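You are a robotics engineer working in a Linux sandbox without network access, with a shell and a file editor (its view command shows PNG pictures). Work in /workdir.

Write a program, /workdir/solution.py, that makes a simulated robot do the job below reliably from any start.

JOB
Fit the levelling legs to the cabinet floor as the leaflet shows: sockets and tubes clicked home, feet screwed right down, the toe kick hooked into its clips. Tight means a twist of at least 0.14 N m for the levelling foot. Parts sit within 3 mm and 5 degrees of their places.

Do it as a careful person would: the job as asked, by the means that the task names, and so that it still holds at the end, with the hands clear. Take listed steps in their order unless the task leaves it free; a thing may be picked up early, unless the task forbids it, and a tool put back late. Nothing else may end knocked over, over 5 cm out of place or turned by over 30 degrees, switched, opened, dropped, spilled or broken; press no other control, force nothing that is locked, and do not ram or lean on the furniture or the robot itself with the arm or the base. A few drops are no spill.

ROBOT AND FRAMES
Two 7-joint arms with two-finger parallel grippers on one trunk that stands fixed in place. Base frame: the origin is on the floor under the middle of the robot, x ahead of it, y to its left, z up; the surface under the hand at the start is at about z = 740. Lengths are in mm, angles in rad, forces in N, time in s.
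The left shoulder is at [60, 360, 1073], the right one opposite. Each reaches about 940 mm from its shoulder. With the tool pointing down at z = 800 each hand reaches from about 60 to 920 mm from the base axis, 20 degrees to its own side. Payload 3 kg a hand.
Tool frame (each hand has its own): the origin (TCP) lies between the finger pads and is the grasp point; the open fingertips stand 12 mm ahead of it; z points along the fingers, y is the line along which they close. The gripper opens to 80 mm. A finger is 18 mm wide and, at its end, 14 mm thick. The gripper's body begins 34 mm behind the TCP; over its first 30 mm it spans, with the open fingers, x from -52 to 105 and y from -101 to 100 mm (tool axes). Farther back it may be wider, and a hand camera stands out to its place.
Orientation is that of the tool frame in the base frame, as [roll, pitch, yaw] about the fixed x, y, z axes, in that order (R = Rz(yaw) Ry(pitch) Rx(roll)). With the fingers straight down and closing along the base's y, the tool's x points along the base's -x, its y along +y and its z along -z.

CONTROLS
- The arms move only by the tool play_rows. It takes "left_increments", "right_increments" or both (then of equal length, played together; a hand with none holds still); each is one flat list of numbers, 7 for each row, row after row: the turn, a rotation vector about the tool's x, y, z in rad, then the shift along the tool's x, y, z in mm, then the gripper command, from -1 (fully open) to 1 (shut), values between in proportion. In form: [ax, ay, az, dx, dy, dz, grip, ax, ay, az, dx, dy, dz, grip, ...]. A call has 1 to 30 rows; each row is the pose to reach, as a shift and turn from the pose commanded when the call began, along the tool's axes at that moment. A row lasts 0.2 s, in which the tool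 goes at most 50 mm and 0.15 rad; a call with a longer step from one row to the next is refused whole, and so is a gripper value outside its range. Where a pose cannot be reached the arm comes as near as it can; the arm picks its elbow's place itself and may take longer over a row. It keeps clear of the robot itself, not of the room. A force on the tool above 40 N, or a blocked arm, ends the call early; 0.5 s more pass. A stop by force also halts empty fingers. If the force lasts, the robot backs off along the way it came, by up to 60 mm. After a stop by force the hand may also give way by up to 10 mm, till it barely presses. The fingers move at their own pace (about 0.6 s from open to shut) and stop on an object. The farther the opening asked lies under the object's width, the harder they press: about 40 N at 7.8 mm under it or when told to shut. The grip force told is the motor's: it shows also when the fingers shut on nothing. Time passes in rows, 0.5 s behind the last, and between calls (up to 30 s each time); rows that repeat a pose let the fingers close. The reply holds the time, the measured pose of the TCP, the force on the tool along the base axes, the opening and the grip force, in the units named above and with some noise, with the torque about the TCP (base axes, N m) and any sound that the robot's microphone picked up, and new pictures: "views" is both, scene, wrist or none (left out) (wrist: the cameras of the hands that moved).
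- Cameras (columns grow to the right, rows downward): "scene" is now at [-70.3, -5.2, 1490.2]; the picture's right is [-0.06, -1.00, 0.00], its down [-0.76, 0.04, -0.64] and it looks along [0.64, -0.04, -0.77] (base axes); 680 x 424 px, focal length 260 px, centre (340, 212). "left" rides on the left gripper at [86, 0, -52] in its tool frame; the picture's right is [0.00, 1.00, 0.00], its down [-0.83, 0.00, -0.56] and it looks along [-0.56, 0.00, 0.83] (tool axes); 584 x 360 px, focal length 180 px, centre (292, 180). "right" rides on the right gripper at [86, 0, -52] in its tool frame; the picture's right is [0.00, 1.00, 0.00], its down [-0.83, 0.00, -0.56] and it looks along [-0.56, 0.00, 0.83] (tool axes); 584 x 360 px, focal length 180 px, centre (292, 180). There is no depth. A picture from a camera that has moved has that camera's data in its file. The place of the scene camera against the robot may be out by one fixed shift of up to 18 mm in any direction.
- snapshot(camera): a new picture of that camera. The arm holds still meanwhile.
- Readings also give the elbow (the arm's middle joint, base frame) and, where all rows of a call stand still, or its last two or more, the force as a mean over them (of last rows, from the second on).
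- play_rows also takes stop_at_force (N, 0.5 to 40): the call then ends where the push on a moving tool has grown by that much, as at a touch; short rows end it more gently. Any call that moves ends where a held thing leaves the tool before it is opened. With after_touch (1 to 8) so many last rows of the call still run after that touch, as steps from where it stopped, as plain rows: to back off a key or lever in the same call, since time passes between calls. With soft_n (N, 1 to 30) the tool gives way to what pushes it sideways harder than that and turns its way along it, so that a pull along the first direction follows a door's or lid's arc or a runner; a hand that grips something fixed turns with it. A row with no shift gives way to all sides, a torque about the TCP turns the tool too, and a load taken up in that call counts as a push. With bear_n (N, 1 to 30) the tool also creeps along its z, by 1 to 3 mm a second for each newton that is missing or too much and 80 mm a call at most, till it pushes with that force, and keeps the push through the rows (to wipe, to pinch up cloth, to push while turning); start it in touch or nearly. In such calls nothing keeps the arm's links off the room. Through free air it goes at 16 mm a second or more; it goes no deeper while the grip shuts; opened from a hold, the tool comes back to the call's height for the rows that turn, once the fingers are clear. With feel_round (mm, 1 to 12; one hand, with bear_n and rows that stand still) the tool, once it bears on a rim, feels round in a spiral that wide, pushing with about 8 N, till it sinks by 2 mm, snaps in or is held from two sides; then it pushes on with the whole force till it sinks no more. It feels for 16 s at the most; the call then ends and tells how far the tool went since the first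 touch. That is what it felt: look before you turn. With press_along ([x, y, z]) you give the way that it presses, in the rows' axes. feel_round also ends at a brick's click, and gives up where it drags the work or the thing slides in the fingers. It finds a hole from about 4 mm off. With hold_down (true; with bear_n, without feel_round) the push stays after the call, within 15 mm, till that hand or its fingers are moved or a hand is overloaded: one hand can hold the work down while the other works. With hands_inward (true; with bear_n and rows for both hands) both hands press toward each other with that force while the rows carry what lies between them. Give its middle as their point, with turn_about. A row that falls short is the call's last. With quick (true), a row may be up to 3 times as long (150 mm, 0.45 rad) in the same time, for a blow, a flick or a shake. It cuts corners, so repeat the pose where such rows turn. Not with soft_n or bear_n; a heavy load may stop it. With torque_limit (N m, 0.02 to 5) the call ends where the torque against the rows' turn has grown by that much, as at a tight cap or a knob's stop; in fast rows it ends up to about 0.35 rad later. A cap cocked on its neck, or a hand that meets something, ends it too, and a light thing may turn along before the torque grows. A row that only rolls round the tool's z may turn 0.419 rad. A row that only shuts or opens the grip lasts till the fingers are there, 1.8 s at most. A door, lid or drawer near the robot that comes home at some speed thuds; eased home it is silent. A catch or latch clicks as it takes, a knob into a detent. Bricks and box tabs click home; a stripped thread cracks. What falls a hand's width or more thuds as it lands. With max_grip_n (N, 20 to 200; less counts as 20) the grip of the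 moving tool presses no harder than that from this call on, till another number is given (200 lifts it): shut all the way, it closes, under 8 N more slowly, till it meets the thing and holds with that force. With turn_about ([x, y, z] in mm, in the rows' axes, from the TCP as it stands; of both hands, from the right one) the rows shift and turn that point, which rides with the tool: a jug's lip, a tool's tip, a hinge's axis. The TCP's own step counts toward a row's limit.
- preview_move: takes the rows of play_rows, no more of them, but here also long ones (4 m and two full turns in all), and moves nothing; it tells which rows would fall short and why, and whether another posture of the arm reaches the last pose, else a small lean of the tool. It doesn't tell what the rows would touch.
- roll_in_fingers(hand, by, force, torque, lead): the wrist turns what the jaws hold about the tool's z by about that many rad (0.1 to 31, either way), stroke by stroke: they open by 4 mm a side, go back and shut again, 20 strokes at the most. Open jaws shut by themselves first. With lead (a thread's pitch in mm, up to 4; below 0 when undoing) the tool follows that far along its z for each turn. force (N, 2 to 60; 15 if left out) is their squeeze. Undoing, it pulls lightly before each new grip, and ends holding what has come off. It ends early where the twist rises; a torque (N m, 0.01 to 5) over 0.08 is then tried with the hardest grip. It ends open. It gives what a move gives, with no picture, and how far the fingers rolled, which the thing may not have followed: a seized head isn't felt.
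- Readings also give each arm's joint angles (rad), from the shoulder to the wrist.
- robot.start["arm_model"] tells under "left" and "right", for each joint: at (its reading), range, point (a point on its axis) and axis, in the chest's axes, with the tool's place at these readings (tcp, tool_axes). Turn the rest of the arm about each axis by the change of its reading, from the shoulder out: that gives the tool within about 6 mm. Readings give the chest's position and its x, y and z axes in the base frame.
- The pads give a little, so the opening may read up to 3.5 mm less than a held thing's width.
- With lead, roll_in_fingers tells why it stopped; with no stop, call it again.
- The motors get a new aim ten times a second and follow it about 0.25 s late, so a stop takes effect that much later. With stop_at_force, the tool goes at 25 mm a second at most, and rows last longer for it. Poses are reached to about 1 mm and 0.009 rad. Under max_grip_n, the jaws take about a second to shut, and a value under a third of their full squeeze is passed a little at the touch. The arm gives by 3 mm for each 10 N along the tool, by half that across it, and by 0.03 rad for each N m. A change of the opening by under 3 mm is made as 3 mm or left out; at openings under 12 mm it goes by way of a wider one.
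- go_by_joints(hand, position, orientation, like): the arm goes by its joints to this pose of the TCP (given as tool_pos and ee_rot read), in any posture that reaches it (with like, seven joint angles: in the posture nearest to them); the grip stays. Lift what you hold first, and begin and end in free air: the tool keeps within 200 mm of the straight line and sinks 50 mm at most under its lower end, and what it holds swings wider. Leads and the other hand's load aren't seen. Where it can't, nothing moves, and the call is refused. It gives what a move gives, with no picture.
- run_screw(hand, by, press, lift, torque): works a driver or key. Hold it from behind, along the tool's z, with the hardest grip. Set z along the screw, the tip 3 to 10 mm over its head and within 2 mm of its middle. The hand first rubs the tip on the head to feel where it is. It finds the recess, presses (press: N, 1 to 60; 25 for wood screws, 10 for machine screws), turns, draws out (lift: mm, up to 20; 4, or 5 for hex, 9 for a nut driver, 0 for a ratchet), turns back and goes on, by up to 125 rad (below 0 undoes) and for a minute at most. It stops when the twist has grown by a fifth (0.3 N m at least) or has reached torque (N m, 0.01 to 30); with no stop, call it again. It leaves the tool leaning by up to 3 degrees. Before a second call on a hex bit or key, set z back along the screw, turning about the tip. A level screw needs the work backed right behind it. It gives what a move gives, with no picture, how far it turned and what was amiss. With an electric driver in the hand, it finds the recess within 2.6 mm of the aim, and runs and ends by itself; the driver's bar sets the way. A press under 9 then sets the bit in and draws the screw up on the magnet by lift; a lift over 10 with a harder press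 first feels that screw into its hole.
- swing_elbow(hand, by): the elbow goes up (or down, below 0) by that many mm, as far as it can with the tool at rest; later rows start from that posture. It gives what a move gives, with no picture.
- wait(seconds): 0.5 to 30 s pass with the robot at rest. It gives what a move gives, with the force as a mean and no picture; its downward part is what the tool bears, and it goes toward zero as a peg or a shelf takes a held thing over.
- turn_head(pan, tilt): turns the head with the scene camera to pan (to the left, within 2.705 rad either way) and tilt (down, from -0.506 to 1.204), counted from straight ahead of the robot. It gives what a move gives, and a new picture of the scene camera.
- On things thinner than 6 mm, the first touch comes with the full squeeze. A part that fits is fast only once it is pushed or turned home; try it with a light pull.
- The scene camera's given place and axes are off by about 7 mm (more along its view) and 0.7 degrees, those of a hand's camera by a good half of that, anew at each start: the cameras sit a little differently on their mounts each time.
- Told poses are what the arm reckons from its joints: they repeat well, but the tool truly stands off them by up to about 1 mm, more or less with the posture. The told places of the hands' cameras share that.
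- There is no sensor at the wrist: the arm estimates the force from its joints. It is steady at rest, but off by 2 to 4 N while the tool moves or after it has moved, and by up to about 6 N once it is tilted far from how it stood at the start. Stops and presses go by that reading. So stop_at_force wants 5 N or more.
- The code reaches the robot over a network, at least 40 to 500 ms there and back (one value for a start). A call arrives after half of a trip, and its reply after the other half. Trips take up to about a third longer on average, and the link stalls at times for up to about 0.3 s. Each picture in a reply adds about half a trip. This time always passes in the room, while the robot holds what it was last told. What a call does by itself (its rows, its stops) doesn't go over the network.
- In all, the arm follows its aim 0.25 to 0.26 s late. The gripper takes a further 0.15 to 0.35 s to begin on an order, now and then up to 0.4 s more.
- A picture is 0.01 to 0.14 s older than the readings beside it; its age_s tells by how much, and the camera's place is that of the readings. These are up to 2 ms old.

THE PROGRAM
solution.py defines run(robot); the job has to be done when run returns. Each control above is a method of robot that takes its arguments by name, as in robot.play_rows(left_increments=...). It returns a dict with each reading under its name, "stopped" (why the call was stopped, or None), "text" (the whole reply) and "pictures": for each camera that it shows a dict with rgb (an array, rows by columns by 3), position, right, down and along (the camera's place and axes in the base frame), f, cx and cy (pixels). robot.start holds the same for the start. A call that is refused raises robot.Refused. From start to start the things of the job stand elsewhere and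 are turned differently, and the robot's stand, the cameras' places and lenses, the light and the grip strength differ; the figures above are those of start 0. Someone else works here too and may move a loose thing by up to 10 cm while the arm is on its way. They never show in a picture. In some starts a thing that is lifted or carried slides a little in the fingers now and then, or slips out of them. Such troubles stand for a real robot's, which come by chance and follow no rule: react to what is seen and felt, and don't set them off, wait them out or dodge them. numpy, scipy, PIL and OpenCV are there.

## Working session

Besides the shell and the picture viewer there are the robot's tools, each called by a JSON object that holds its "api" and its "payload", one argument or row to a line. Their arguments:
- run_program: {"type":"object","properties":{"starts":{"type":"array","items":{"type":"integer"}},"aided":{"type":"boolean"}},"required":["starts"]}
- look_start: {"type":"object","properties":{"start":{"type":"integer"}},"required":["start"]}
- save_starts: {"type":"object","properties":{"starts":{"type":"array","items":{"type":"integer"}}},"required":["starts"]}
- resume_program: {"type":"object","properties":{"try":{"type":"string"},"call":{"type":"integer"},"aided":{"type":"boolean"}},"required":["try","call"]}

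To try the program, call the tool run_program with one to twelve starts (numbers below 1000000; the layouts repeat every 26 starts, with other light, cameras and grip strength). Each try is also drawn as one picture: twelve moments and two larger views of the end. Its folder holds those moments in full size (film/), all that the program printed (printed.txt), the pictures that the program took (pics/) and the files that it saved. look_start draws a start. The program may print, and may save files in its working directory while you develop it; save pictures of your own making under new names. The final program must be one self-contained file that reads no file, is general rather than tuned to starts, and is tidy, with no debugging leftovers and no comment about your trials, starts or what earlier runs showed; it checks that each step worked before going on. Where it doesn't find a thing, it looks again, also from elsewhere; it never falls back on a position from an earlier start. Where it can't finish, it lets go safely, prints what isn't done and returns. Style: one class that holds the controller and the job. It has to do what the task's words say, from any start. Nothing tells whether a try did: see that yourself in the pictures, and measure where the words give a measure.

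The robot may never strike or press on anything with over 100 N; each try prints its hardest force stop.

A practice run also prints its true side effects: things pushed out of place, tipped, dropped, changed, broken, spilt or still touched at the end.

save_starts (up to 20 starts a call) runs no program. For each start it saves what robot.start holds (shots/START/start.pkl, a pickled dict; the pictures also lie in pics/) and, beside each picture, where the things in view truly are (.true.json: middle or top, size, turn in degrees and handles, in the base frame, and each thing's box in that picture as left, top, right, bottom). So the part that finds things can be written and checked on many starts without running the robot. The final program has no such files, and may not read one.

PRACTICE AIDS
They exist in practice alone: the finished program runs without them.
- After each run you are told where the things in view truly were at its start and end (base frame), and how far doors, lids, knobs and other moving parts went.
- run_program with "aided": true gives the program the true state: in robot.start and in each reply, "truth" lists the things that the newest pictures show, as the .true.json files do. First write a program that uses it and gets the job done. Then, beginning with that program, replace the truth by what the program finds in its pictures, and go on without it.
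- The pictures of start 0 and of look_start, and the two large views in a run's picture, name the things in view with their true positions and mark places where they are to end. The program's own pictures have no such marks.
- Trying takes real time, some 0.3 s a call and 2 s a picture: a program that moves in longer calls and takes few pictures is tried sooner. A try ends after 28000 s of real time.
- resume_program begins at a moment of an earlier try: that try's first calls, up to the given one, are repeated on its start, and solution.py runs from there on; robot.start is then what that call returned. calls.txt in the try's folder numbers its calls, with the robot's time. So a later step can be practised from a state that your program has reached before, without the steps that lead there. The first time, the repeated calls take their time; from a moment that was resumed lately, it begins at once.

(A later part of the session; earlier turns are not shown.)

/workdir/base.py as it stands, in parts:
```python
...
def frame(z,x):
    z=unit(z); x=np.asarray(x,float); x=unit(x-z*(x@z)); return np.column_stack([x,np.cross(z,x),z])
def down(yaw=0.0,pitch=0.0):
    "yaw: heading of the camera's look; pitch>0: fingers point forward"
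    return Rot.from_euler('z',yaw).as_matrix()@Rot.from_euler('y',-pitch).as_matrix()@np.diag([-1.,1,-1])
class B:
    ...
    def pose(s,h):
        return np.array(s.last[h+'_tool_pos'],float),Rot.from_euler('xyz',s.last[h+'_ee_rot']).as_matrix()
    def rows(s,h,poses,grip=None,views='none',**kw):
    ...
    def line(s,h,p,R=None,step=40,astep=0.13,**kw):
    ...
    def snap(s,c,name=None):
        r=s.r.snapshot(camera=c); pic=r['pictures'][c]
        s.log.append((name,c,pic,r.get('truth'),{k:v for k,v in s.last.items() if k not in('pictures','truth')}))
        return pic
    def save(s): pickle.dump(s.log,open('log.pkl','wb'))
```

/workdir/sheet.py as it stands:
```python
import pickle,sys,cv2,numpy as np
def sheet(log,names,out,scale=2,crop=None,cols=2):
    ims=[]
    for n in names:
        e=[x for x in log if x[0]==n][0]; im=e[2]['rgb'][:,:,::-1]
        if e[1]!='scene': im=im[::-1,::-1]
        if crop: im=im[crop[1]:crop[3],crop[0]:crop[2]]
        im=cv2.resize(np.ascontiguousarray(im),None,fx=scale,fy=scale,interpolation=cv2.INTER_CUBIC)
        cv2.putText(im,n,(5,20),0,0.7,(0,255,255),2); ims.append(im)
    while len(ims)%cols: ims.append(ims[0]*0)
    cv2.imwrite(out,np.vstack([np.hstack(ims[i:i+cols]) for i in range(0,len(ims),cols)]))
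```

View /workdir/tmp/a.png

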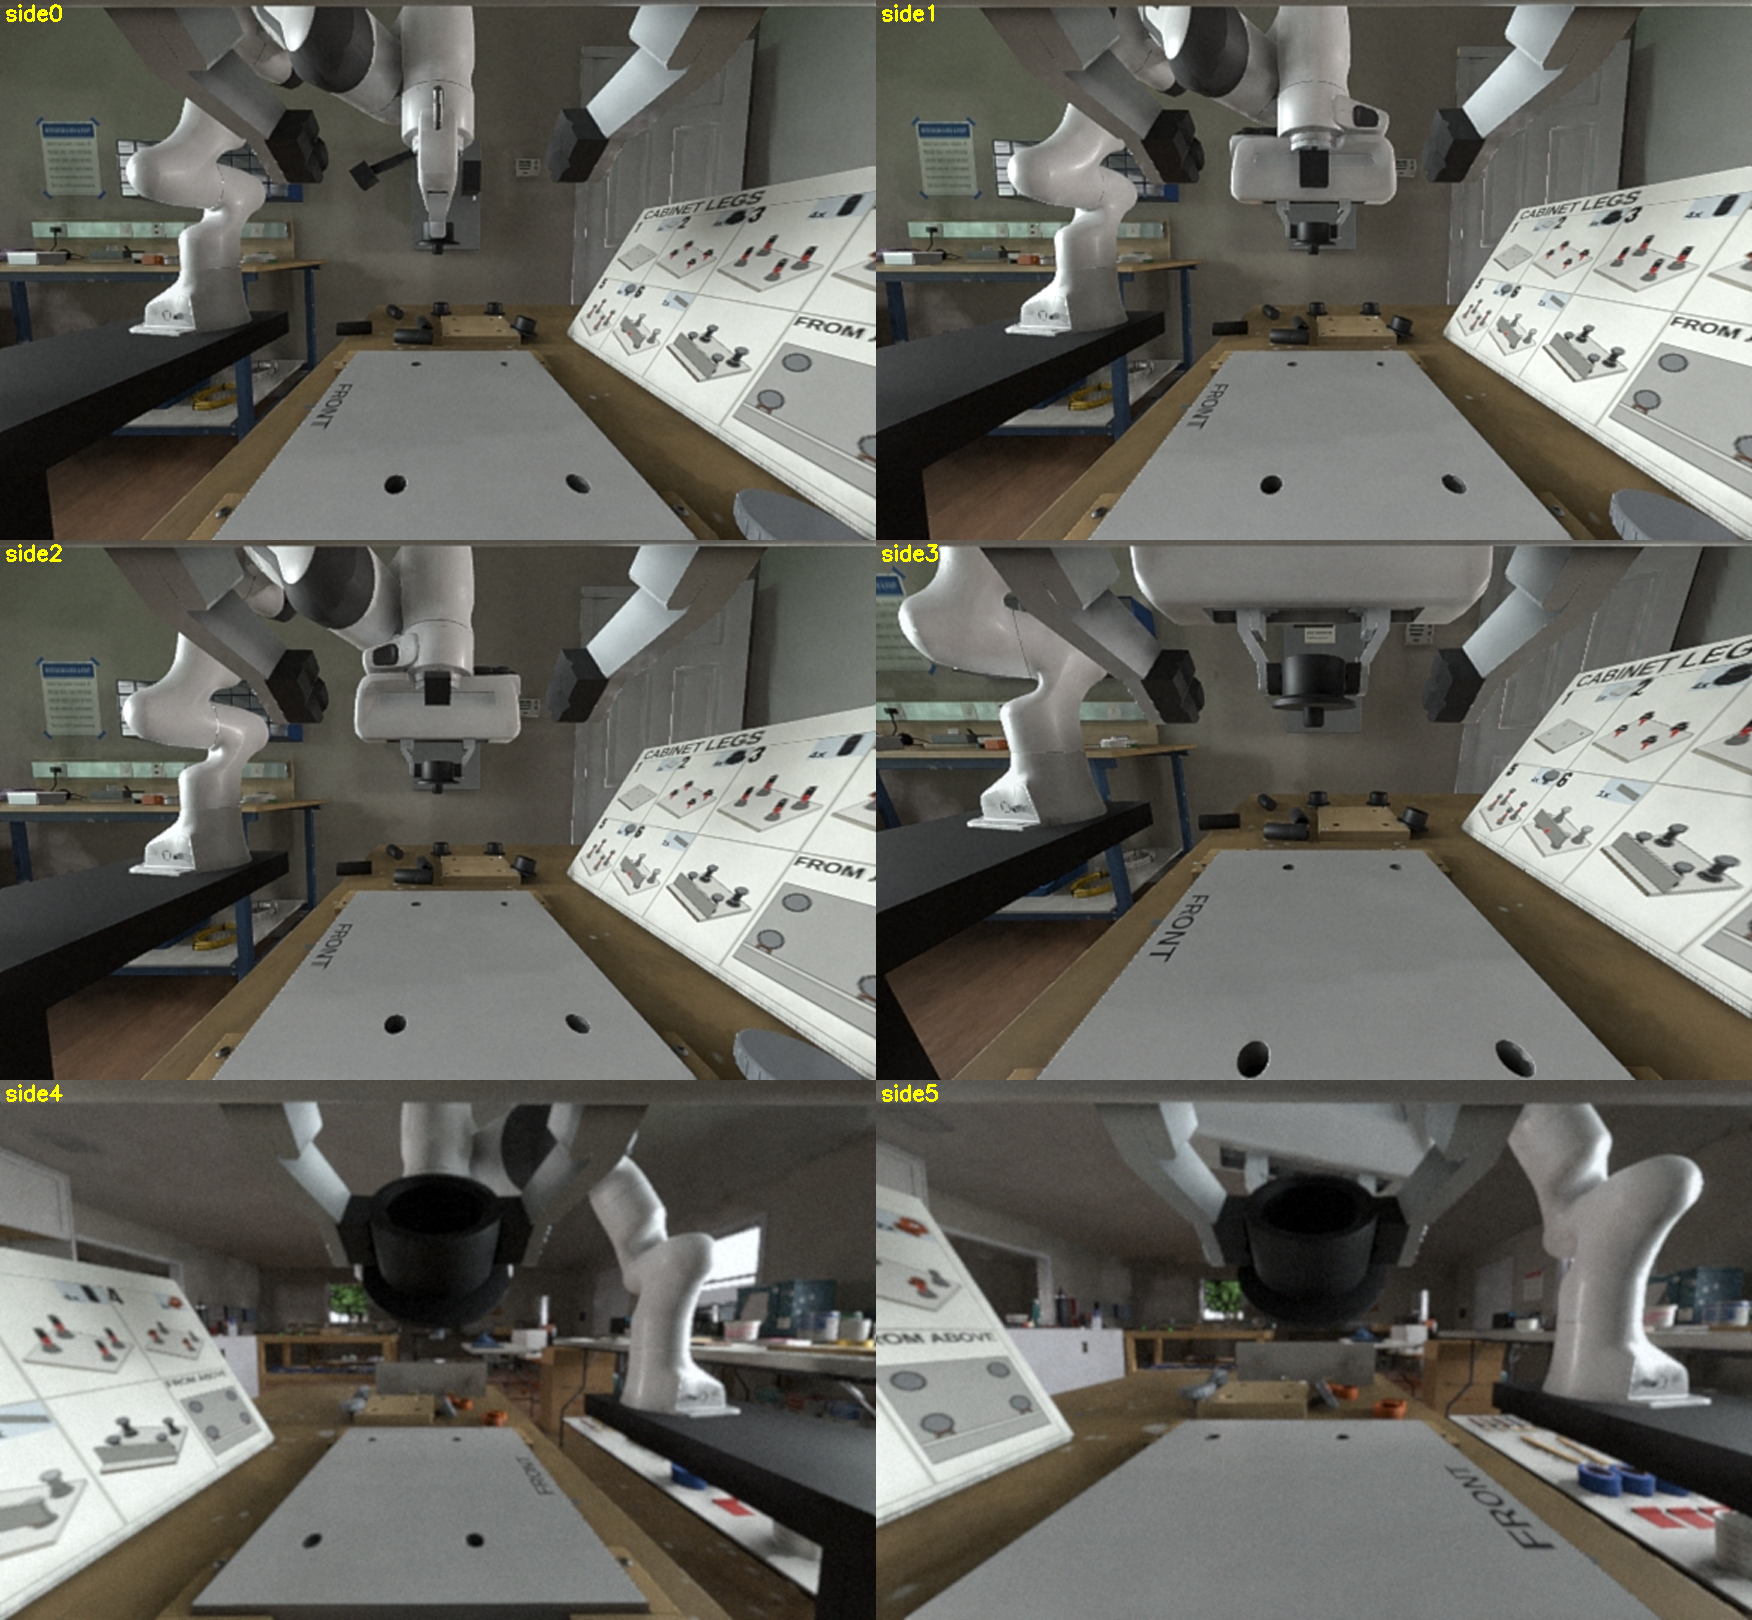

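View /workdir/tmp/b.png

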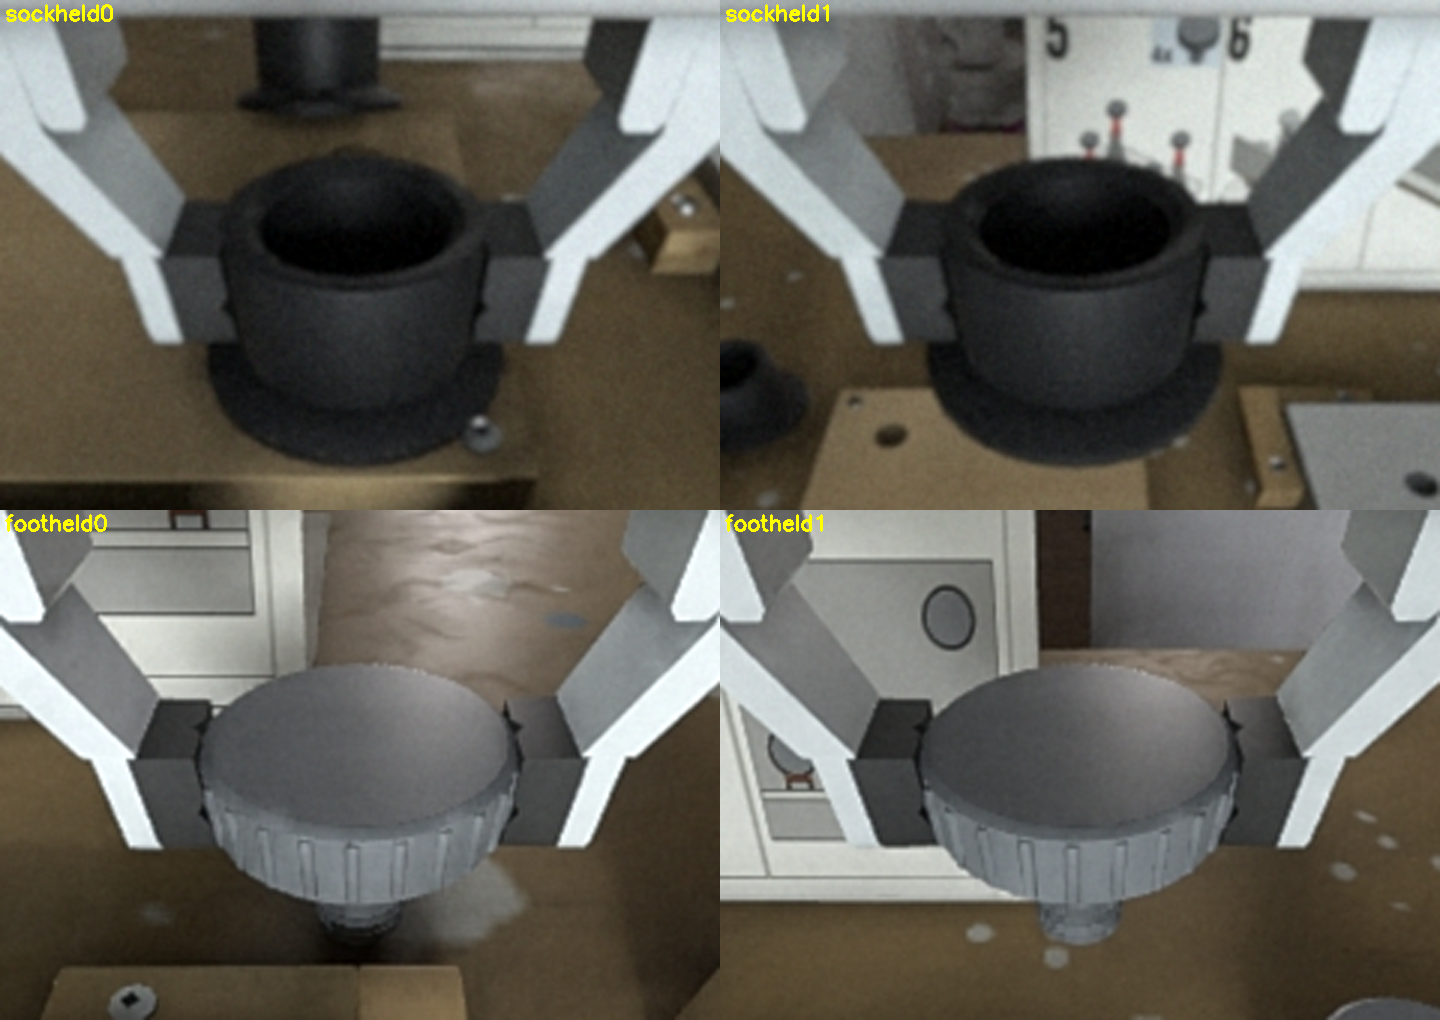

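```bash
cd /workdir; python3 -c "
from sheet import *
log=pickle.load(open('runs/004_start0/log.pkl','rb'))
sheet(log,['calR0','calR2','calR5','calL1'],'tmp/a.png',2,(92,60,492,360))
"
```

```text
(no output)
```

View /workdir/tmp/a.png

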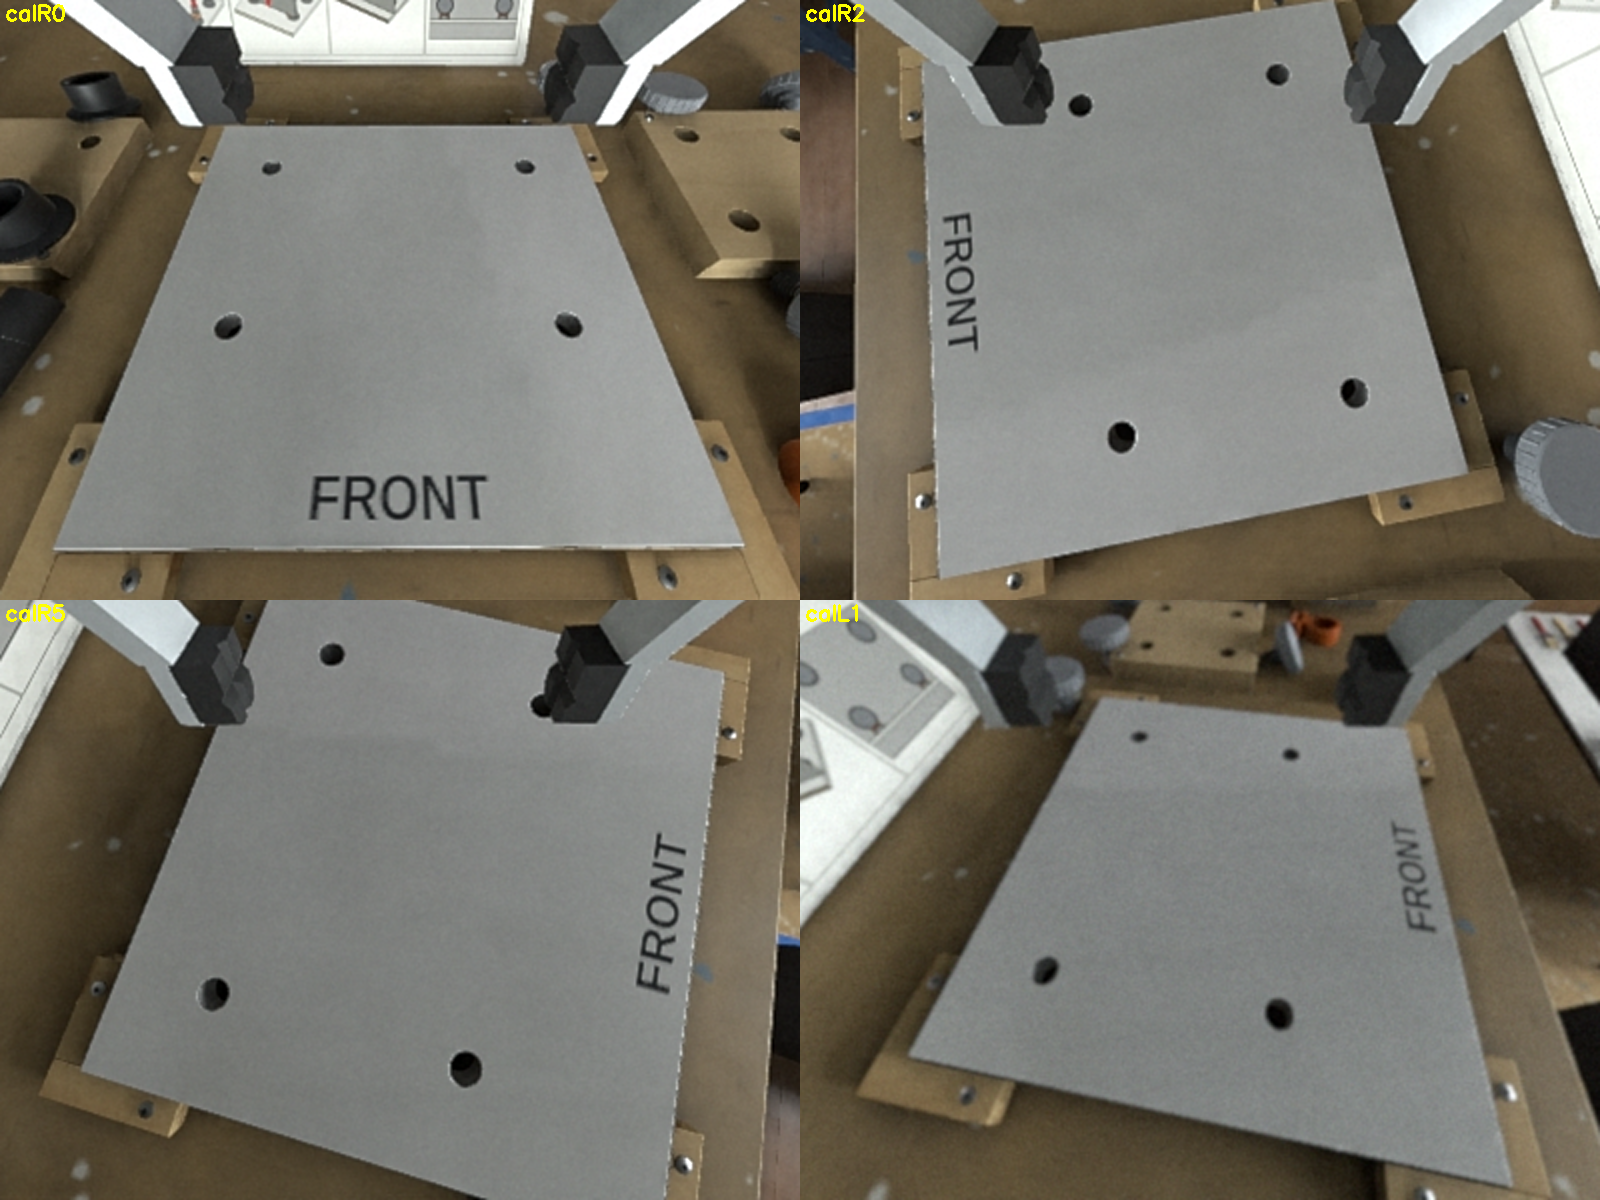

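```bash
cd /workdir; cat > cal0.py <<'E'
import pickle,numpy as np,cv2,sys
from scipy.spatial.transform import Rotation as Rot
from scipy.optimize import least_squares
from scipy.ndimage import map_coordinates
def campose(pic,m):
    R=np.column_stack([pic['right'],pic['down'],pic['along']]); U,_,V=np.linalg.svd(R); R=U@V
    return pic['position']+R@m[:3], R@Rot.from_rotvec(m[3:6]).as_matrix()
def proj(pic,m,P):
    c,R=campose(pic,m); q=(P-c)@R; xy=q[...,:2]/q[...,2:]
    if len(m)>6: xy=xy*(1+m[6]+m[7]*(xy**2).sum(-1,keepdims=True))
    return xy*pic['f']+[pic['cx']-.5,pic['cy']-.5]
def model(g):
    x,y,z,yaw,hy,x1,x2,hr,L,W=g
    P=[];N=[]
    for cx in (x1,x2):
        for cy in (-hy,hy):
            a=np.linspace(0,2*np.pi,20,endpoint=False); n=np.c_[np.cos(a),np.sin(a),0*a]
            P.append(n*hr+[cx,cy,0]);N.append(-n)
    t=np.linspace(-.95,.95,25)
    for s in(-1,1):
        P.append(np.c_[0*t+s*L,t*W,0*t]);N.append(np.tile([s,0,0],(25,1)))
        P.append(np.c_[t*L,0*t+s*W,0*t]);N.append(np.tile([0,s,0],(25,1)))
    R=Rot.from_euler('z',yaw).as_matrix()
    return np.vstack(P)@R.T+[x,y,z],np.vstack(N)@R.T
def edges(pic,m,P,N,w):
    u=proj(pic,m,P); T=np.cross([0,0,1],N); t=proj(pic,m,P+.1*T)-u; n=np.c_[-t[:,1],t[:,0]]; n/=np.linalg.norm(n,axis=1)[:,None]
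    n*=np.sign(((proj(pic,m,P+.1*N)-u)*n).sum(1))[:,None]
    s=np.arange(-w-2,w+2.01,.25); q=u[:,None]+n[:,None]*s[:,None]
    im=cv2.GaussianBlur(pic['rgb'].astype(np.float32),(0,0),.6)
    pr=map_coordinates(im[...,2],[q[...,1],q[...,0]],order=1)
    g=-(pr[:,4:]-pr[:,:-4]); ss=s[2:-2]
    k=g[:,2:-2].argmax(1)+2; i=np.arange(len(k)); gm=g[i,k]
    wt=np.clip(g-.6*gm[:,None],0,None)*(abs(ss[None]-ss[k][:,None])<1.6)
    off=(wt*ss).sum(1)/(wt.sum(1)+1e-9)
    ok=(gm>8)&(u[:,0]>8)&(u[:,0]<576)&(u[:,1]>8)&(u[:,1]<230)
    return u+n*off[:,None],n,ok
def cal(pics,free=False,g0=None):
    m=np.zeros(8); g=np.array([610,-10,758,0,110,-30,100,6.5,140,150.]) if g0 is None else np.array(g0,float)
    for w in(8,5,3,2,2,2):
        P,N=model(g); E=[edges(p,m,P,N,w) for p in pics]
        idx=list(range(7))+[8,9,10,11]+([7,12,13,14,15] if free else [])
        if not free: idx.remove(6)
        x0=np.r_[m,g]
        def res(x):
            X=x0.copy();X[idx]=x; P,_=model(X[8:])
            return np.concatenate([(((proj(p,X[:8],P)-u)*n).sum(1))[ok] for p,(u,n,ok) in zip(pics,E)])
        r=least_squares(res,x0[idx],loss='cauchy',f_scale=.15*w,x_scale='jac'); x0[idx]=r.x; m=x0[:8]; g=x0[8:]
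    k=np.cumsum([0]+[e[2].sum() for e in E])
    return m,g,[round(float(np.median(abs(r.fun[k[i]:k[i+1]]))),2) for i in range(len(E))]
if __name__=='__main__':
    np.set_printoptions(precision=4,suppress=True,linewidth=150)
    log=pickle.load(open('runs/004_start0/log.pkl','rb'))
    for h in 'RL':
        pics=[e[2] for e in log if e[0].startswith('cal'+h)]
        print(*cal(pics,True),sep='\n')
        print(*cal(pics,False,[610,-10,758,0,110,-30,100,6.5,140,150.]),sep='\n')
    for e in log[:4]:
        st=e[4];R=Rot.from_euler('xyz',st['right_ee_rot']).as_matrix(); p=e[2]
        print((p['position']-st['right_tool_pos'])@R,p['along']@R,p['right']@R,p['f'])
E
python3 cal0.py
```

```text
[ 0.6722  1.2685  6.4679  0.0056 -0.0044  0.0077 -0.0031 -0.0019]
[611.1633  -9.3651 757.4687  -0.0043  99.8522 -40.0511  89.805    7.4513 140.     150.    ]
[0.12, 0.16, 0.14, 0.12, 0.14, 0.09, 0.14]
[ 1.0048  1.1696  5.8612  0.0055 -0.0054  0.0084  0.      0.    ]
[611.2045  -9.3133 757.2025  -0.0055 110.     -30.     100.       6.5    140.     150.    ]
[0.11, 0.13, 0.11, 0.14, 0.1, 0.13, 0.15]
[ 0.0618 -0.334   2.0795 -0.0041 -0.0066  0.0029 -0.0005 -0.0034]
[610.914   -9.8822 757.2554  -0.0007  99.5994 -39.9443  89.5623   6.9949 140.     150.    ]
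[0.16, 0.22, 0.2, 0.14, 0.19, 0.18, 0.16]
[ 0.0694 -0.2233  1.8177 -0.003  -0.0065  0.0023  0.      0.    ]
[610.9386  -9.8675 757.0437  -0.0004 110.     -30.     100.       6.5    140.     150.    ]
[0.18, 0.15, 0.21, 0.2, 0.17, 0.2, 0.17]
[ 84.6007  -0.68   -50.4305] [-0.5642  0.001   0.8257] [ 0.0006  1.     -0.0009] 179.7
[ 86.207   -1.2771 -51.1118] [-0.5609 -0.0024  0.8278] [-0.0034  1.      0.0006] 179.7
[ 86.2067  -1.52   -51.4734] [-0.5625  0.0009  0.8268] [ 0.      1.     -0.0011] 179.7
[ 84.8505  -1.27   -52.3232] [-0.5633  0.0002  0.8262] [-0.      1.     -0.0003] 179.7
```

```bash
cd /workdir; cat > rect.py <<'E'
from cal0 import *
def rect(pic,m,o,ex,ey,xr,yr,k,grid=10):
    xs=np.arange(xr[0],xr[1],1/k); ys=np.arange(yr[1],yr[0],-1/k)
    P=np.array(o,float)+xs[None,:,None]*np.array(ex,float)+ys[:,None,None]*np.array(ey,float)
    u=proj(pic,np.array(m),P).astype(np.float32)
    im=cv2.remap(pic['rgb'][:,:,::-1].copy(),u[...,0],u[...,1],cv2.INTER_CUBIC)
    im=(255*(im/255.)**.7).astype(np.uint8); ov=im.copy()
    for x in range(int(np.ceil(xr[0]/grid))*grid,int(xr[1]),grid):
        c=int((x-xr[0])*k); cv2.line(ov,(c,0),(c,im.shape[0]),(0,255,255) if x else (0,0,255),1)
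        if x%(2*grid)==0: cv2.putText(im,str(x),(c-8,10),0,.35,(255,255,255),1)
    for y in range(int(np.ceil(yr[0]/grid))*grid,int(yr[1]),grid):
        c=int((yr[1]-y)*k); cv2.line(ov,(0,c),(im.shape[1],c),(0,255,255) if y else (0,0,255),1)
        if y%(2*grid)==0: cv2.putText(im,str(y),(0,c+3),0,.35,(255,255,255),1)
    return cv2.addWeighted(im,.78,ov,.22,0)
mR=[1.0,1.17,5.86,.0055,-.0054,.0084]; mL=[.07,-.22,1.8,-.003,-.0065,.0023]
E
python3 -c "
from rect import *
log=pickle.load(open('runs/004_start0/log.pkl','rb')); L={e[0]:e[2] for e in log}
a=rect(L['side0'],mR,[600,60,950],[1,0,0],[0,0,1],(-160,100),(-40,260),2.4)
b=rect(L['side1'],mR,[600,25,950],[1,0,0],[0,0,1],(-130,130),(-40,260),2.4)
c=rect(L['side3'],mR,[600,-10,950],[1,0,0],[0,0,1],(-50,50),(-45,55),7.2,5)
cv2.imwrite('tmp/a.png',np.hstack([a,b,c]))
"
```

```text
(no output)
```

View /workdir/tmp/a.png

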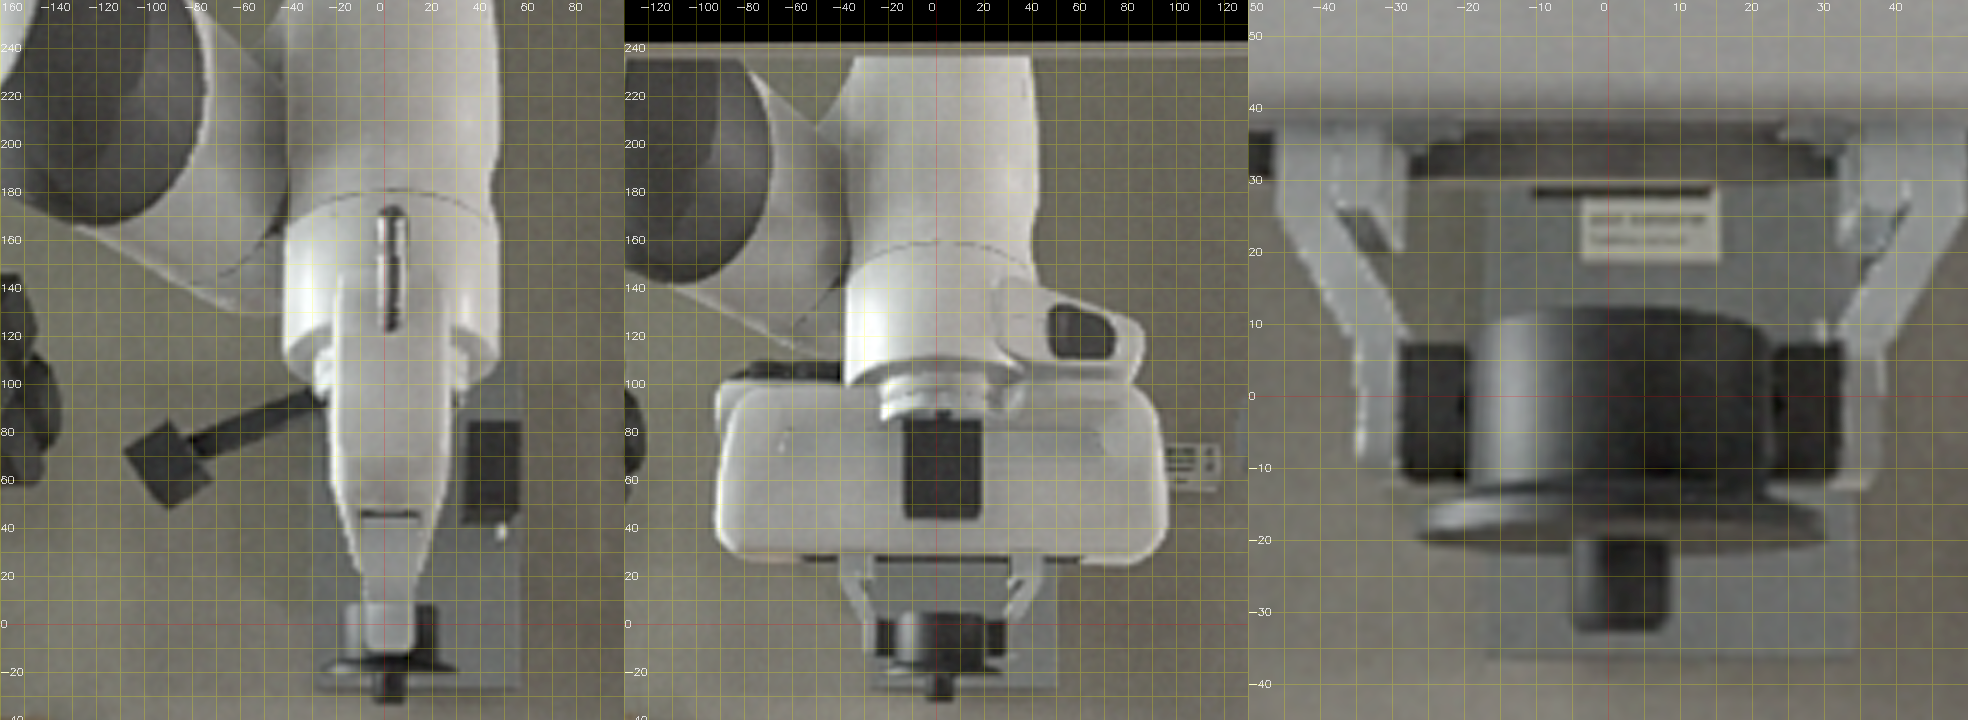

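```bash
cd /workdir; cat >> base.py <<'E'
def look(b,h,target,d,name,yaw=0.,pitch=0.):
    R=down(yaw,pitch); cam=np.array([86,0,-52.]); al=np.array([-.56,0,.83])
    p=np.array(target,float)-R@(cam+al*d)
    b.line(h,p,R); b.last=b.r.wait(seconds=0.5); b.snap(h,name)
def hold(b,h,grip,n=5,**kw):
    b.rows(h,[b.cmd[h]]*n,grip=grip,**kw); print('width',b.last[h+'_width'],b.last[h+'_gripper_force'])
def g(w): return 1-w/40
def show(b,h,tag):
    r=b.last
    skip=('left_','right_','chest','head','time','left joints','right joints')
    print(tag,r['time'],r[h+'_tool_pos'],r[h+'_ee_rot'],'F',r[h+'_ft_force'],'T',r[h+'_torque'],'w',r[h+'_width'],'|',r['stopped'],'|',[l for l in r['text'].split('\n') if not l.startswith(skip)])
def truth(b,name,near):
    r=b.r.snapshot(camera='scene'); T=[t for t in r['truth'] if name in t['name']]
    for h in('left','right'):
        if not T or min(np.linalg.norm(np.array(t['centre'])-near) for t in T)>40:
            T+=[t for t in b.r.snapshot(camera=h)['truth'] if name in t['name']]
    t=min(T,key=lambda t:np.linalg.norm(np.array(t['centre'])-near)); print('  TRUE',name,t['centre'],t['yaw'],t['tilt']); return t
E
cat > e3.py <<'E'
def run(robot):
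    b=B(robot); L='left'; R='right'
    b.line(R,[450,-400,1000],down(0,0))
    b.line(L,[641,246,900],down(0,0),grip=g(65))
    b.line(L,[641,246,780]); hold(b,L,1)
    b.line(L,[641,246,850]); b.line(L,[570.5,90,850]); b.line(L,[570.5,90,797]); b.snap(L,'sockhover')
    b.line(L,[570.5,90,770],stop_at_force=6,step=3); show(b,L,'touch'); truth(b,'socket',[570,90,770])
    for f in (10,15,20,28):
        b.rows(L,[b.cmd[L]]*8,bear_n=f); show(b,L,f'bear{f}')
    truth(b,'socket',[570,90,770])
    p=b.pose(L)[0]
    b.line(L,p+[0,0,6],step=1,stop_at_force=8); show(b,L,'pull'); truth(b,'socket',[570,90,770])
    b.line(L,p+[0,0,0]); hold(b,L,g(65)); b.line(L,p+[0,0,120])
    # tube at 571,297 yaw 104: open end toward -y
    a=np.array([np.cos(np.radians(284)),np.sin(np.radians(284)),0]); c=np.array([571,297,755.])
    b.line(L,[560,240,900],down(1.8,0))
    look(b,L,c+a*36,130,'tubeopen',1.8,0.3)
    b.line(L,[520,240,900],down(0,0))
    a=np.array([np.cos(np.radians(9)),np.sin(np.radians(9)),0]); c=np.array([424,276,755.])
    look(b,L,c,130,'tubeB',0.15,0.0)
    b.line(L,[520,300,900],down(0,0))
    look(b,L,[487,426,755],130,'tubeC',-1.1,0.0)
    b.line(L,[520,300,900],down(0,0))
    # tube at 555,221, open end toward +x; tool from the far side, camera up
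    a=np.array([np.cos(np.radians(-8)),np.sin(np.radians(-8)),0]); c=np.array([555,221,755.])
    a=np.array([np.cos(np.radians(284)),np.sin(np.radians(284)),0]); c=np.array([571,297,755.])
    al=np.radians(40); z=-a*np.sin(al)-np.array([0,0,1])*np.cos(al); Rg=frame(z,[0,0,1])
    pg=c+a*18+[0,0,1]
    r=robot.go_by_joints(hand=L,position=[float(x) for x in pg+[0,0,170]],orientation=[float(x) for x in Rot.from_matrix(Rg).as_euler('xyz')]); b.last=r; b.cmd[L]=(pg+[0,0,170],Rg); show(b,L,'joints'); print(r[L+'_joint angles'])
    b.line(L,pg+[0,0,40],grip=g(44)); b.snap(L,'tubepre'); b.line(L,pg,step=5,stop_at_force=8); show(b,L,'down'); hold(b,L,1); b.snap(L,'tubeheld')
    b.line(L,pg+[0,0,170]); truth(b,'tube',pg+[0,0,170])
    b.save()
E
cat base.py e3.py > solution.py
```

```text
(no output)
```

{"api": "run_program", "payload": {
  "starts": [0],
  "aided": true
}}

```text
start 0: the program ran to its end; ended at 60 s after 41 calls; force stops 0; side effects: wl leg is still touched; picture: runs/005_start0/film.png
truly, at the start (base frame, mm): toe kick clip middle [487.0, -234.0, 749.0], turned -31.0 degrees; toe kick clip middle [547.0, -347.0, 749.0], turned 72.0 degrees; toe kick board middle [615.0, -430.0, 791.0], turned 0.0 degrees; leg socket middle [610.0, 414.0, 760.0], turned -52.0 degrees; leg tube middle [571.0, 297.0, 755.0], turned 104.0 degrees; levelling foot middle [588.0, -268.0, 757.0], turned -154.0 degrees; leg socket middle [641.0, 246.0, 766.0], turned -90.0 degrees; leg tube middle [424.0, 276.0, 755.0], turned 9.0 degrees; levelling foot middle [792.0, -161.0, 760.0], turned -77.0 degrees; leg socket middle [752.0, 411.0, 760.0], turned 44.0 degrees; leg tube middle [555.0, 221.0, 755.0], turned 172.0 degrees; levelling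 foot middle [770.0, -245.0, 762.0], turned -123.0 degrees; leg socket middle [780.0, 258.0, 761.0], turned -2.0 degrees; leg tube middle [487.0, 426.0, 755.0], turned -64.0 degrees; levelling foot middle [780.0, -373.0, 757.0], turned 103.0 degrees; cabinet floor panel middle [610.0, -10.0, 749.0], turned -90.0 degrees
truly, at the end (base frame, mm): toe kick clip middle [487.0, -234.0, 749.0], turned -31.0 degrees; toe kick clip middle [547.0, -347.0, 749.0], turned 72.0 degrees; toe kick board middle [615.0, -430.0, 791.0], turned 0.0 degrees; leg socket middle [610.0, 414.0, 760.0], turned -52.0 degrees; leg tube middle [571.0, 296.0, 908.0], turned 178.0 degrees; levelling foot middle [588.0, -268.0, 757.0], turned -154.0 degrees; leg socket middle [570.0, 90.0, 766.0], turned -90.0 degrees; leg tube middle [424.0, 276.0, 755.0], turned 9.0 degrees; levelling foot middle [792.0, -161.0, 760.0], turned -77.0 degrees; leg socket middle [752.0, 411.0, 760.0], turned 44.0 degrees; leg tube middle [555.0, 221.0, 755.0], turned 172.0 degrees; levelling foot middle [770.0, -245.0, 762.0], turned -123.0 degrees; leg socket middle [780.0, 258.0, 761.0], turned -2.0 degrees; leg tube middle [487.0, 426.0, 755.0], turned -64.0 degrees; levelling foot middle [780.0, -373.0, 757.0], turned 103.0 degrees; cabinet floor panel middle [610.0, -10.0, 749.0], turned -90.0 degrees
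 (left hand): the force on the tool changed by as much as was asked; the commanded pose now lies on the row's line, as far along as the tool got | ["stopped in row 7 (left hand): the force on the tool changed by as much as was asked; the commanded pose now lies on the row's line, as far along as the tool got"]
  TRUE socket [570.0, 90.0, 767.0] -90.0 0
bear10 15.7 [570.7, 89.9, 780.3] [3.141, 0.0, 3.141] F [-1.5, 1.2, 10.2] T [0.1, 0.36, 0.06] w 41.5 | None | []
bear15 17.9 [570.7, 89.9, 780.3] [3.141, 0.0, 3.141] F [-3.1, 2.1, 14.9] T [0.12, 0.39, 0.07] w 41.5 | None | []
bear20 20.2 [570.8, 89.8, 780.2] [3.141, 0.002, 3.141] F [-4.9, 3.2, 19.4] T [0.12, 0.41, 0.06] w 41.5 | None | []
bear28 22.4 [570.3, 90.2, 779.3] [3.142, 0.005, 3.141] F [-8.1, 5.1, 26.2] T [0.12, 0.33, 0.03] w 41.5 | None | ['heard: snap']
  TRUE socket [570.0, 90.0, 766.0] -90.0 0
short 6.0 time: 24.5
left_tool_pos: [570.3, 90.2, 779.3]
left_ee_rot: [3.142, 0.005, 3.141]
left_ft_force: [-1.6, 1.3, 12.0]
left_torque: [0.11, 0.33, 0.03]
left_width: 41.5
left_gripper_force: 40.4
left_joint angles: [0.36, 0.586, 0.117, 2.093, -0.147, 0.466, 0.588]
left_elbow: [283.9, 266.0, 1290.9]
right_t
pull 24.5 [570.3, 90.2, 779.3] [3.142, 0.005, 3.141] F [-1.6, 1.3, 12.0] T [0.11, 0.33, 0.03] w 41.5 | None | []
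  TRUE socket [570.0, 90.0, 766.0] -90.0 0
width 64.6 0.2
short 5.842088667591372 time: 29.1
left_tool_pos: [571.0, 90.2, 893.5]
left_ee_rot: [-3.14, 0.0, 3.142]
left_ft_force: [2.8, 0.2, -0.8]
left_torque: [-0.13, 0.21, -0.01]
left_width: 64.6
left_gripper_force: 0.1
left_joint angles: [0.323, 0.339, 0.164, 2.117, -0.082, 0.689, 0.543]
left_elbow: [228.2, 289.1, 1344.1]
right_to
joints 52.5 [575.9, 279.7, 926.2] [3.14, -0.7, 1.812] F [0.3, -0.9, 1.7] T [0.06, 0.04, 0.14] w 64.6 | None | []
[0.161, 0.346, 0.195, 2.018, -0.654, 1.304, -0.625]
stopped stopped in row 6 (left hand): the force on the tool changed by as much as was asked; the commanded pose now lies on the row's line, as far along as the tool got
down 56.1 [575.2, 279.7, 773.9] [-3.141, -0.697, 1.815] F [0.0, -0.9, 1.2] T [0.11, -0.07, 0.14] w 44.4 | stopped in row 6 (left hand): the force on the tool changed by as much as was asked; the commanded pose now lies on the row's line, as far along as the tool got | ["stopped in row 6 (left hand): the force on the tool changed by as much as was asked; the commanded pose now lies on the row's line, as far along as the tool got"]
width 25.9 40.2
  TRUE tube [571.0, 296.0, 908.0] 178.0 90
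```

```bash
cd /workdir; python3 -c "
from sheet import *
log=pickle.load(open('runs/005_start0/log.pkl','rb'))
sheet(log,['tubeopen','tubeB','tubeC','sockhover','tubepre','tubeheld'],'tmp/a.png',2.6,(172,30,412,240),3)
"; head -c 700 runs/005_start0/printed.txt
```

```text
width 41.5 39.6
stopped stopped in row 7 (left hand): the force on the tool changed by as much as was asked; the commanded pose now lies on the row's line, as far along as the tool got
touch 13.2 [570.5, 90.0, 780.5] [3.141, 0.0, 3.141] F [1.8, -0.7, 1.4] T [0.07, 0.29, 0.06] w 41.5 | stopped in row 7 (left hand): the force on the tool changed by as much as was asked; the commanded pose now lies on the row's line, as far along as the tool got | ["stopped in row 7 (left hand): the force on the tool changed by as much as was asked; the commanded pose now lies on the row's line, as far along as the tool got"]
  TRUE socket [570.0, 90.0, 767.0] -90.0 0
bear10 15.7 [570.7, 89.9, 780.3] [3.141, 0.
```

View /workdir/tmp/a.png

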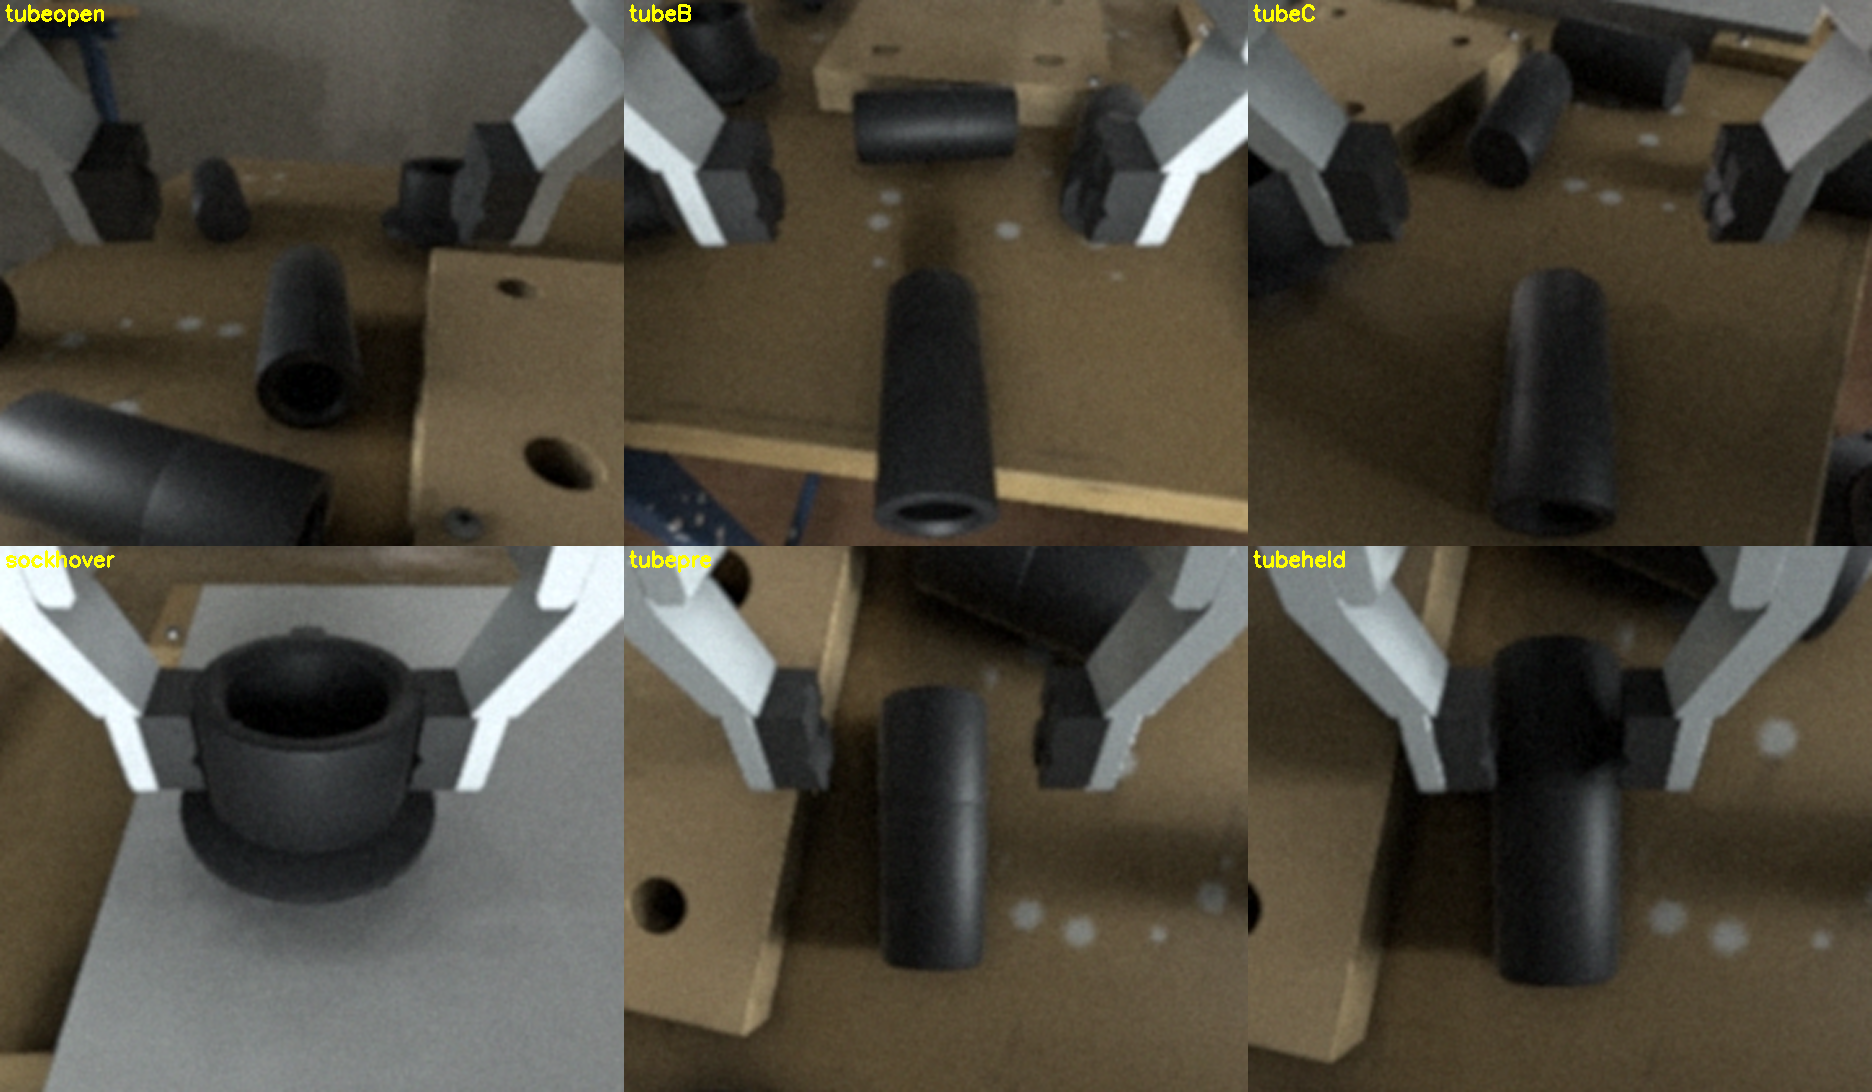

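```bash
cd /workdir; cat > e4.py <<'E'
def sync(b,h):
    b.last=b.r.wait(seconds=0.5); b.cmd[h]=b.pose(h)
def up(b,h,d):
    b.line(h,b.cmd[h][0]+[0,0,d],b.cmd[h][1]); sync(b,h)
def run(robot):
    b=B(robot); L='left'; R='right'
    b.line(R,[450,-450,1000],down(0,0))
    b.line(L,[641,146,900],down(0,0),grip=g(65))
    b.line(L,[641,146,800],down(0.9,0)); 
    b.save()
def run(robot):
    b=B(robot); L='left'; R='right'; H=np.array([570.5,-10,0])
    b.line(R,[450,-450,1000],down(0,0))
    # tube first lifted away is not needed: socket taken with the camera toward -y
    b.line(L,[571,140,900],down(0,0),grip=g(55)); look(b,L,[571,140,812],110,'tubetop'); b.line(L,[571,140,830]); b.line(L,[571,140,800]); hold(b,L,1); b.snap(L,'tubeheld')
    b.line(L,[571,140,860]); b.line(L,[520,-110,860]); b.line(L,[520,-110,824]); b.line(L,[520,-110,810],stop_at_force=5,step=2); show(b,L,'set'); hold(b,L,g(60)); up(b,L,70); truth(b,'tube',[520,-110,794])
    b.line(L,[641,146,890],down(0,0),grip=g(65)); b.line(L,[641,146,780]); hold(b,L,1)
    b.line(L,[641,146,890]); b.line(L,H+[0,0,890]); b.line(L,H+[0,0,797]);
    b.rows(L,[b.cmd[L]]*20,bear_n=30); show(b,L,'sock'); truth(b,'socket',H+[0,0,766])
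    hold(b,L,g(65)); show(b,L,'opened'); up(b,L,100)
    b.line(L,[520,-110,880]); b.line(L,[520,-110,818]); hold(b,L,1); b.line(L,[520,-110,880]); b.line(L,H+[0,0,880]); b.line(L,H+[0,0,850]); b.snap(L,'tubehover')
    b.line(L,H+[0,0,810],stop_at_force=6,step=4); show(b,L,'touch'); truth(b,'tube',H+[0,0,800])
    for f in (10,15,20,25,30):
        b.rows(L,[b.cmd[L]]*8,bear_n=f); show(b,L,f'bear{f}')
    truth(b,'tube',H+[0,0,800])
    b.line(L,b.cmd[L][0]+[0,0,14],step=1,stop_at_force=38); show(b,L,'pull'); truth(b,'tube',H+[0,0,800])
    hold(b,L,g(65)); up(b,L,80); b.line(L,[450,350,1000],down(0,0))
    # clip
    hd=np.radians(-82-90); d=np.array([np.cos(hd),np.sin(hd),0]); c=np.array([565,-366,749.])-10*d
    look(b,R,c+30*d+[0,0,9],100,'pocket',0.14,-0.3)
    b.line(R,c+[0,0,120],down(0.14,0),grip=g(60)); b.line(R,c+[0,0,10]); hold(b,R,1); b.snap(R,'clipheld')
    b.line(R,c+[0,0,130]); b.line(R,H+[0,0,880],down(0,0)); b.line(R,H+[0,0,855]); b.snap(R,'cliphover')
    b.line(R,H+[0,0,795],stop_at_force=6,step=4); show(b,R,'touch'); truth(b,'clip',H+[-10,0,800])
    hold(b,R,g(60)); up(b,R,80); truth(b,'clip',H+[-10,0,800]); b.snap(R,'clipon')
    # foot
    b.line(R,[428,-348,900],down(0,0),grip=-1); b.line(R,[428,-348,777]); hold(b,R,1); b.line(R,[428,-348,900]); b.line(R,[520,-60,920]);
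    b.line(R,[520,-30,950],down(-1.57,0)); b.line(L,[520,60,900],down(-1.57,0.75)); b.snap(L,'footside'); b.line(L,[450,350,1000],down(0,0))
    b.line(R,H+[0,0,900],down(0,0)); b.line(R,H+[0,0,878]); b.snap(R,'foothover')
    b.line(R,H+[0,0,840],stop_at_force=6,step=3); show(b,R,'touch'); truth(b,'foot',H+[0,0,850])
    b.rows(R,[b.cmd[R]]*8,bear_n=6); show(b,R,'bear'); truth(b,'foot',H+[0,0,850])
    b.save()
E
cat base.py e4.py > solution.py
```

```text
(no output)
```

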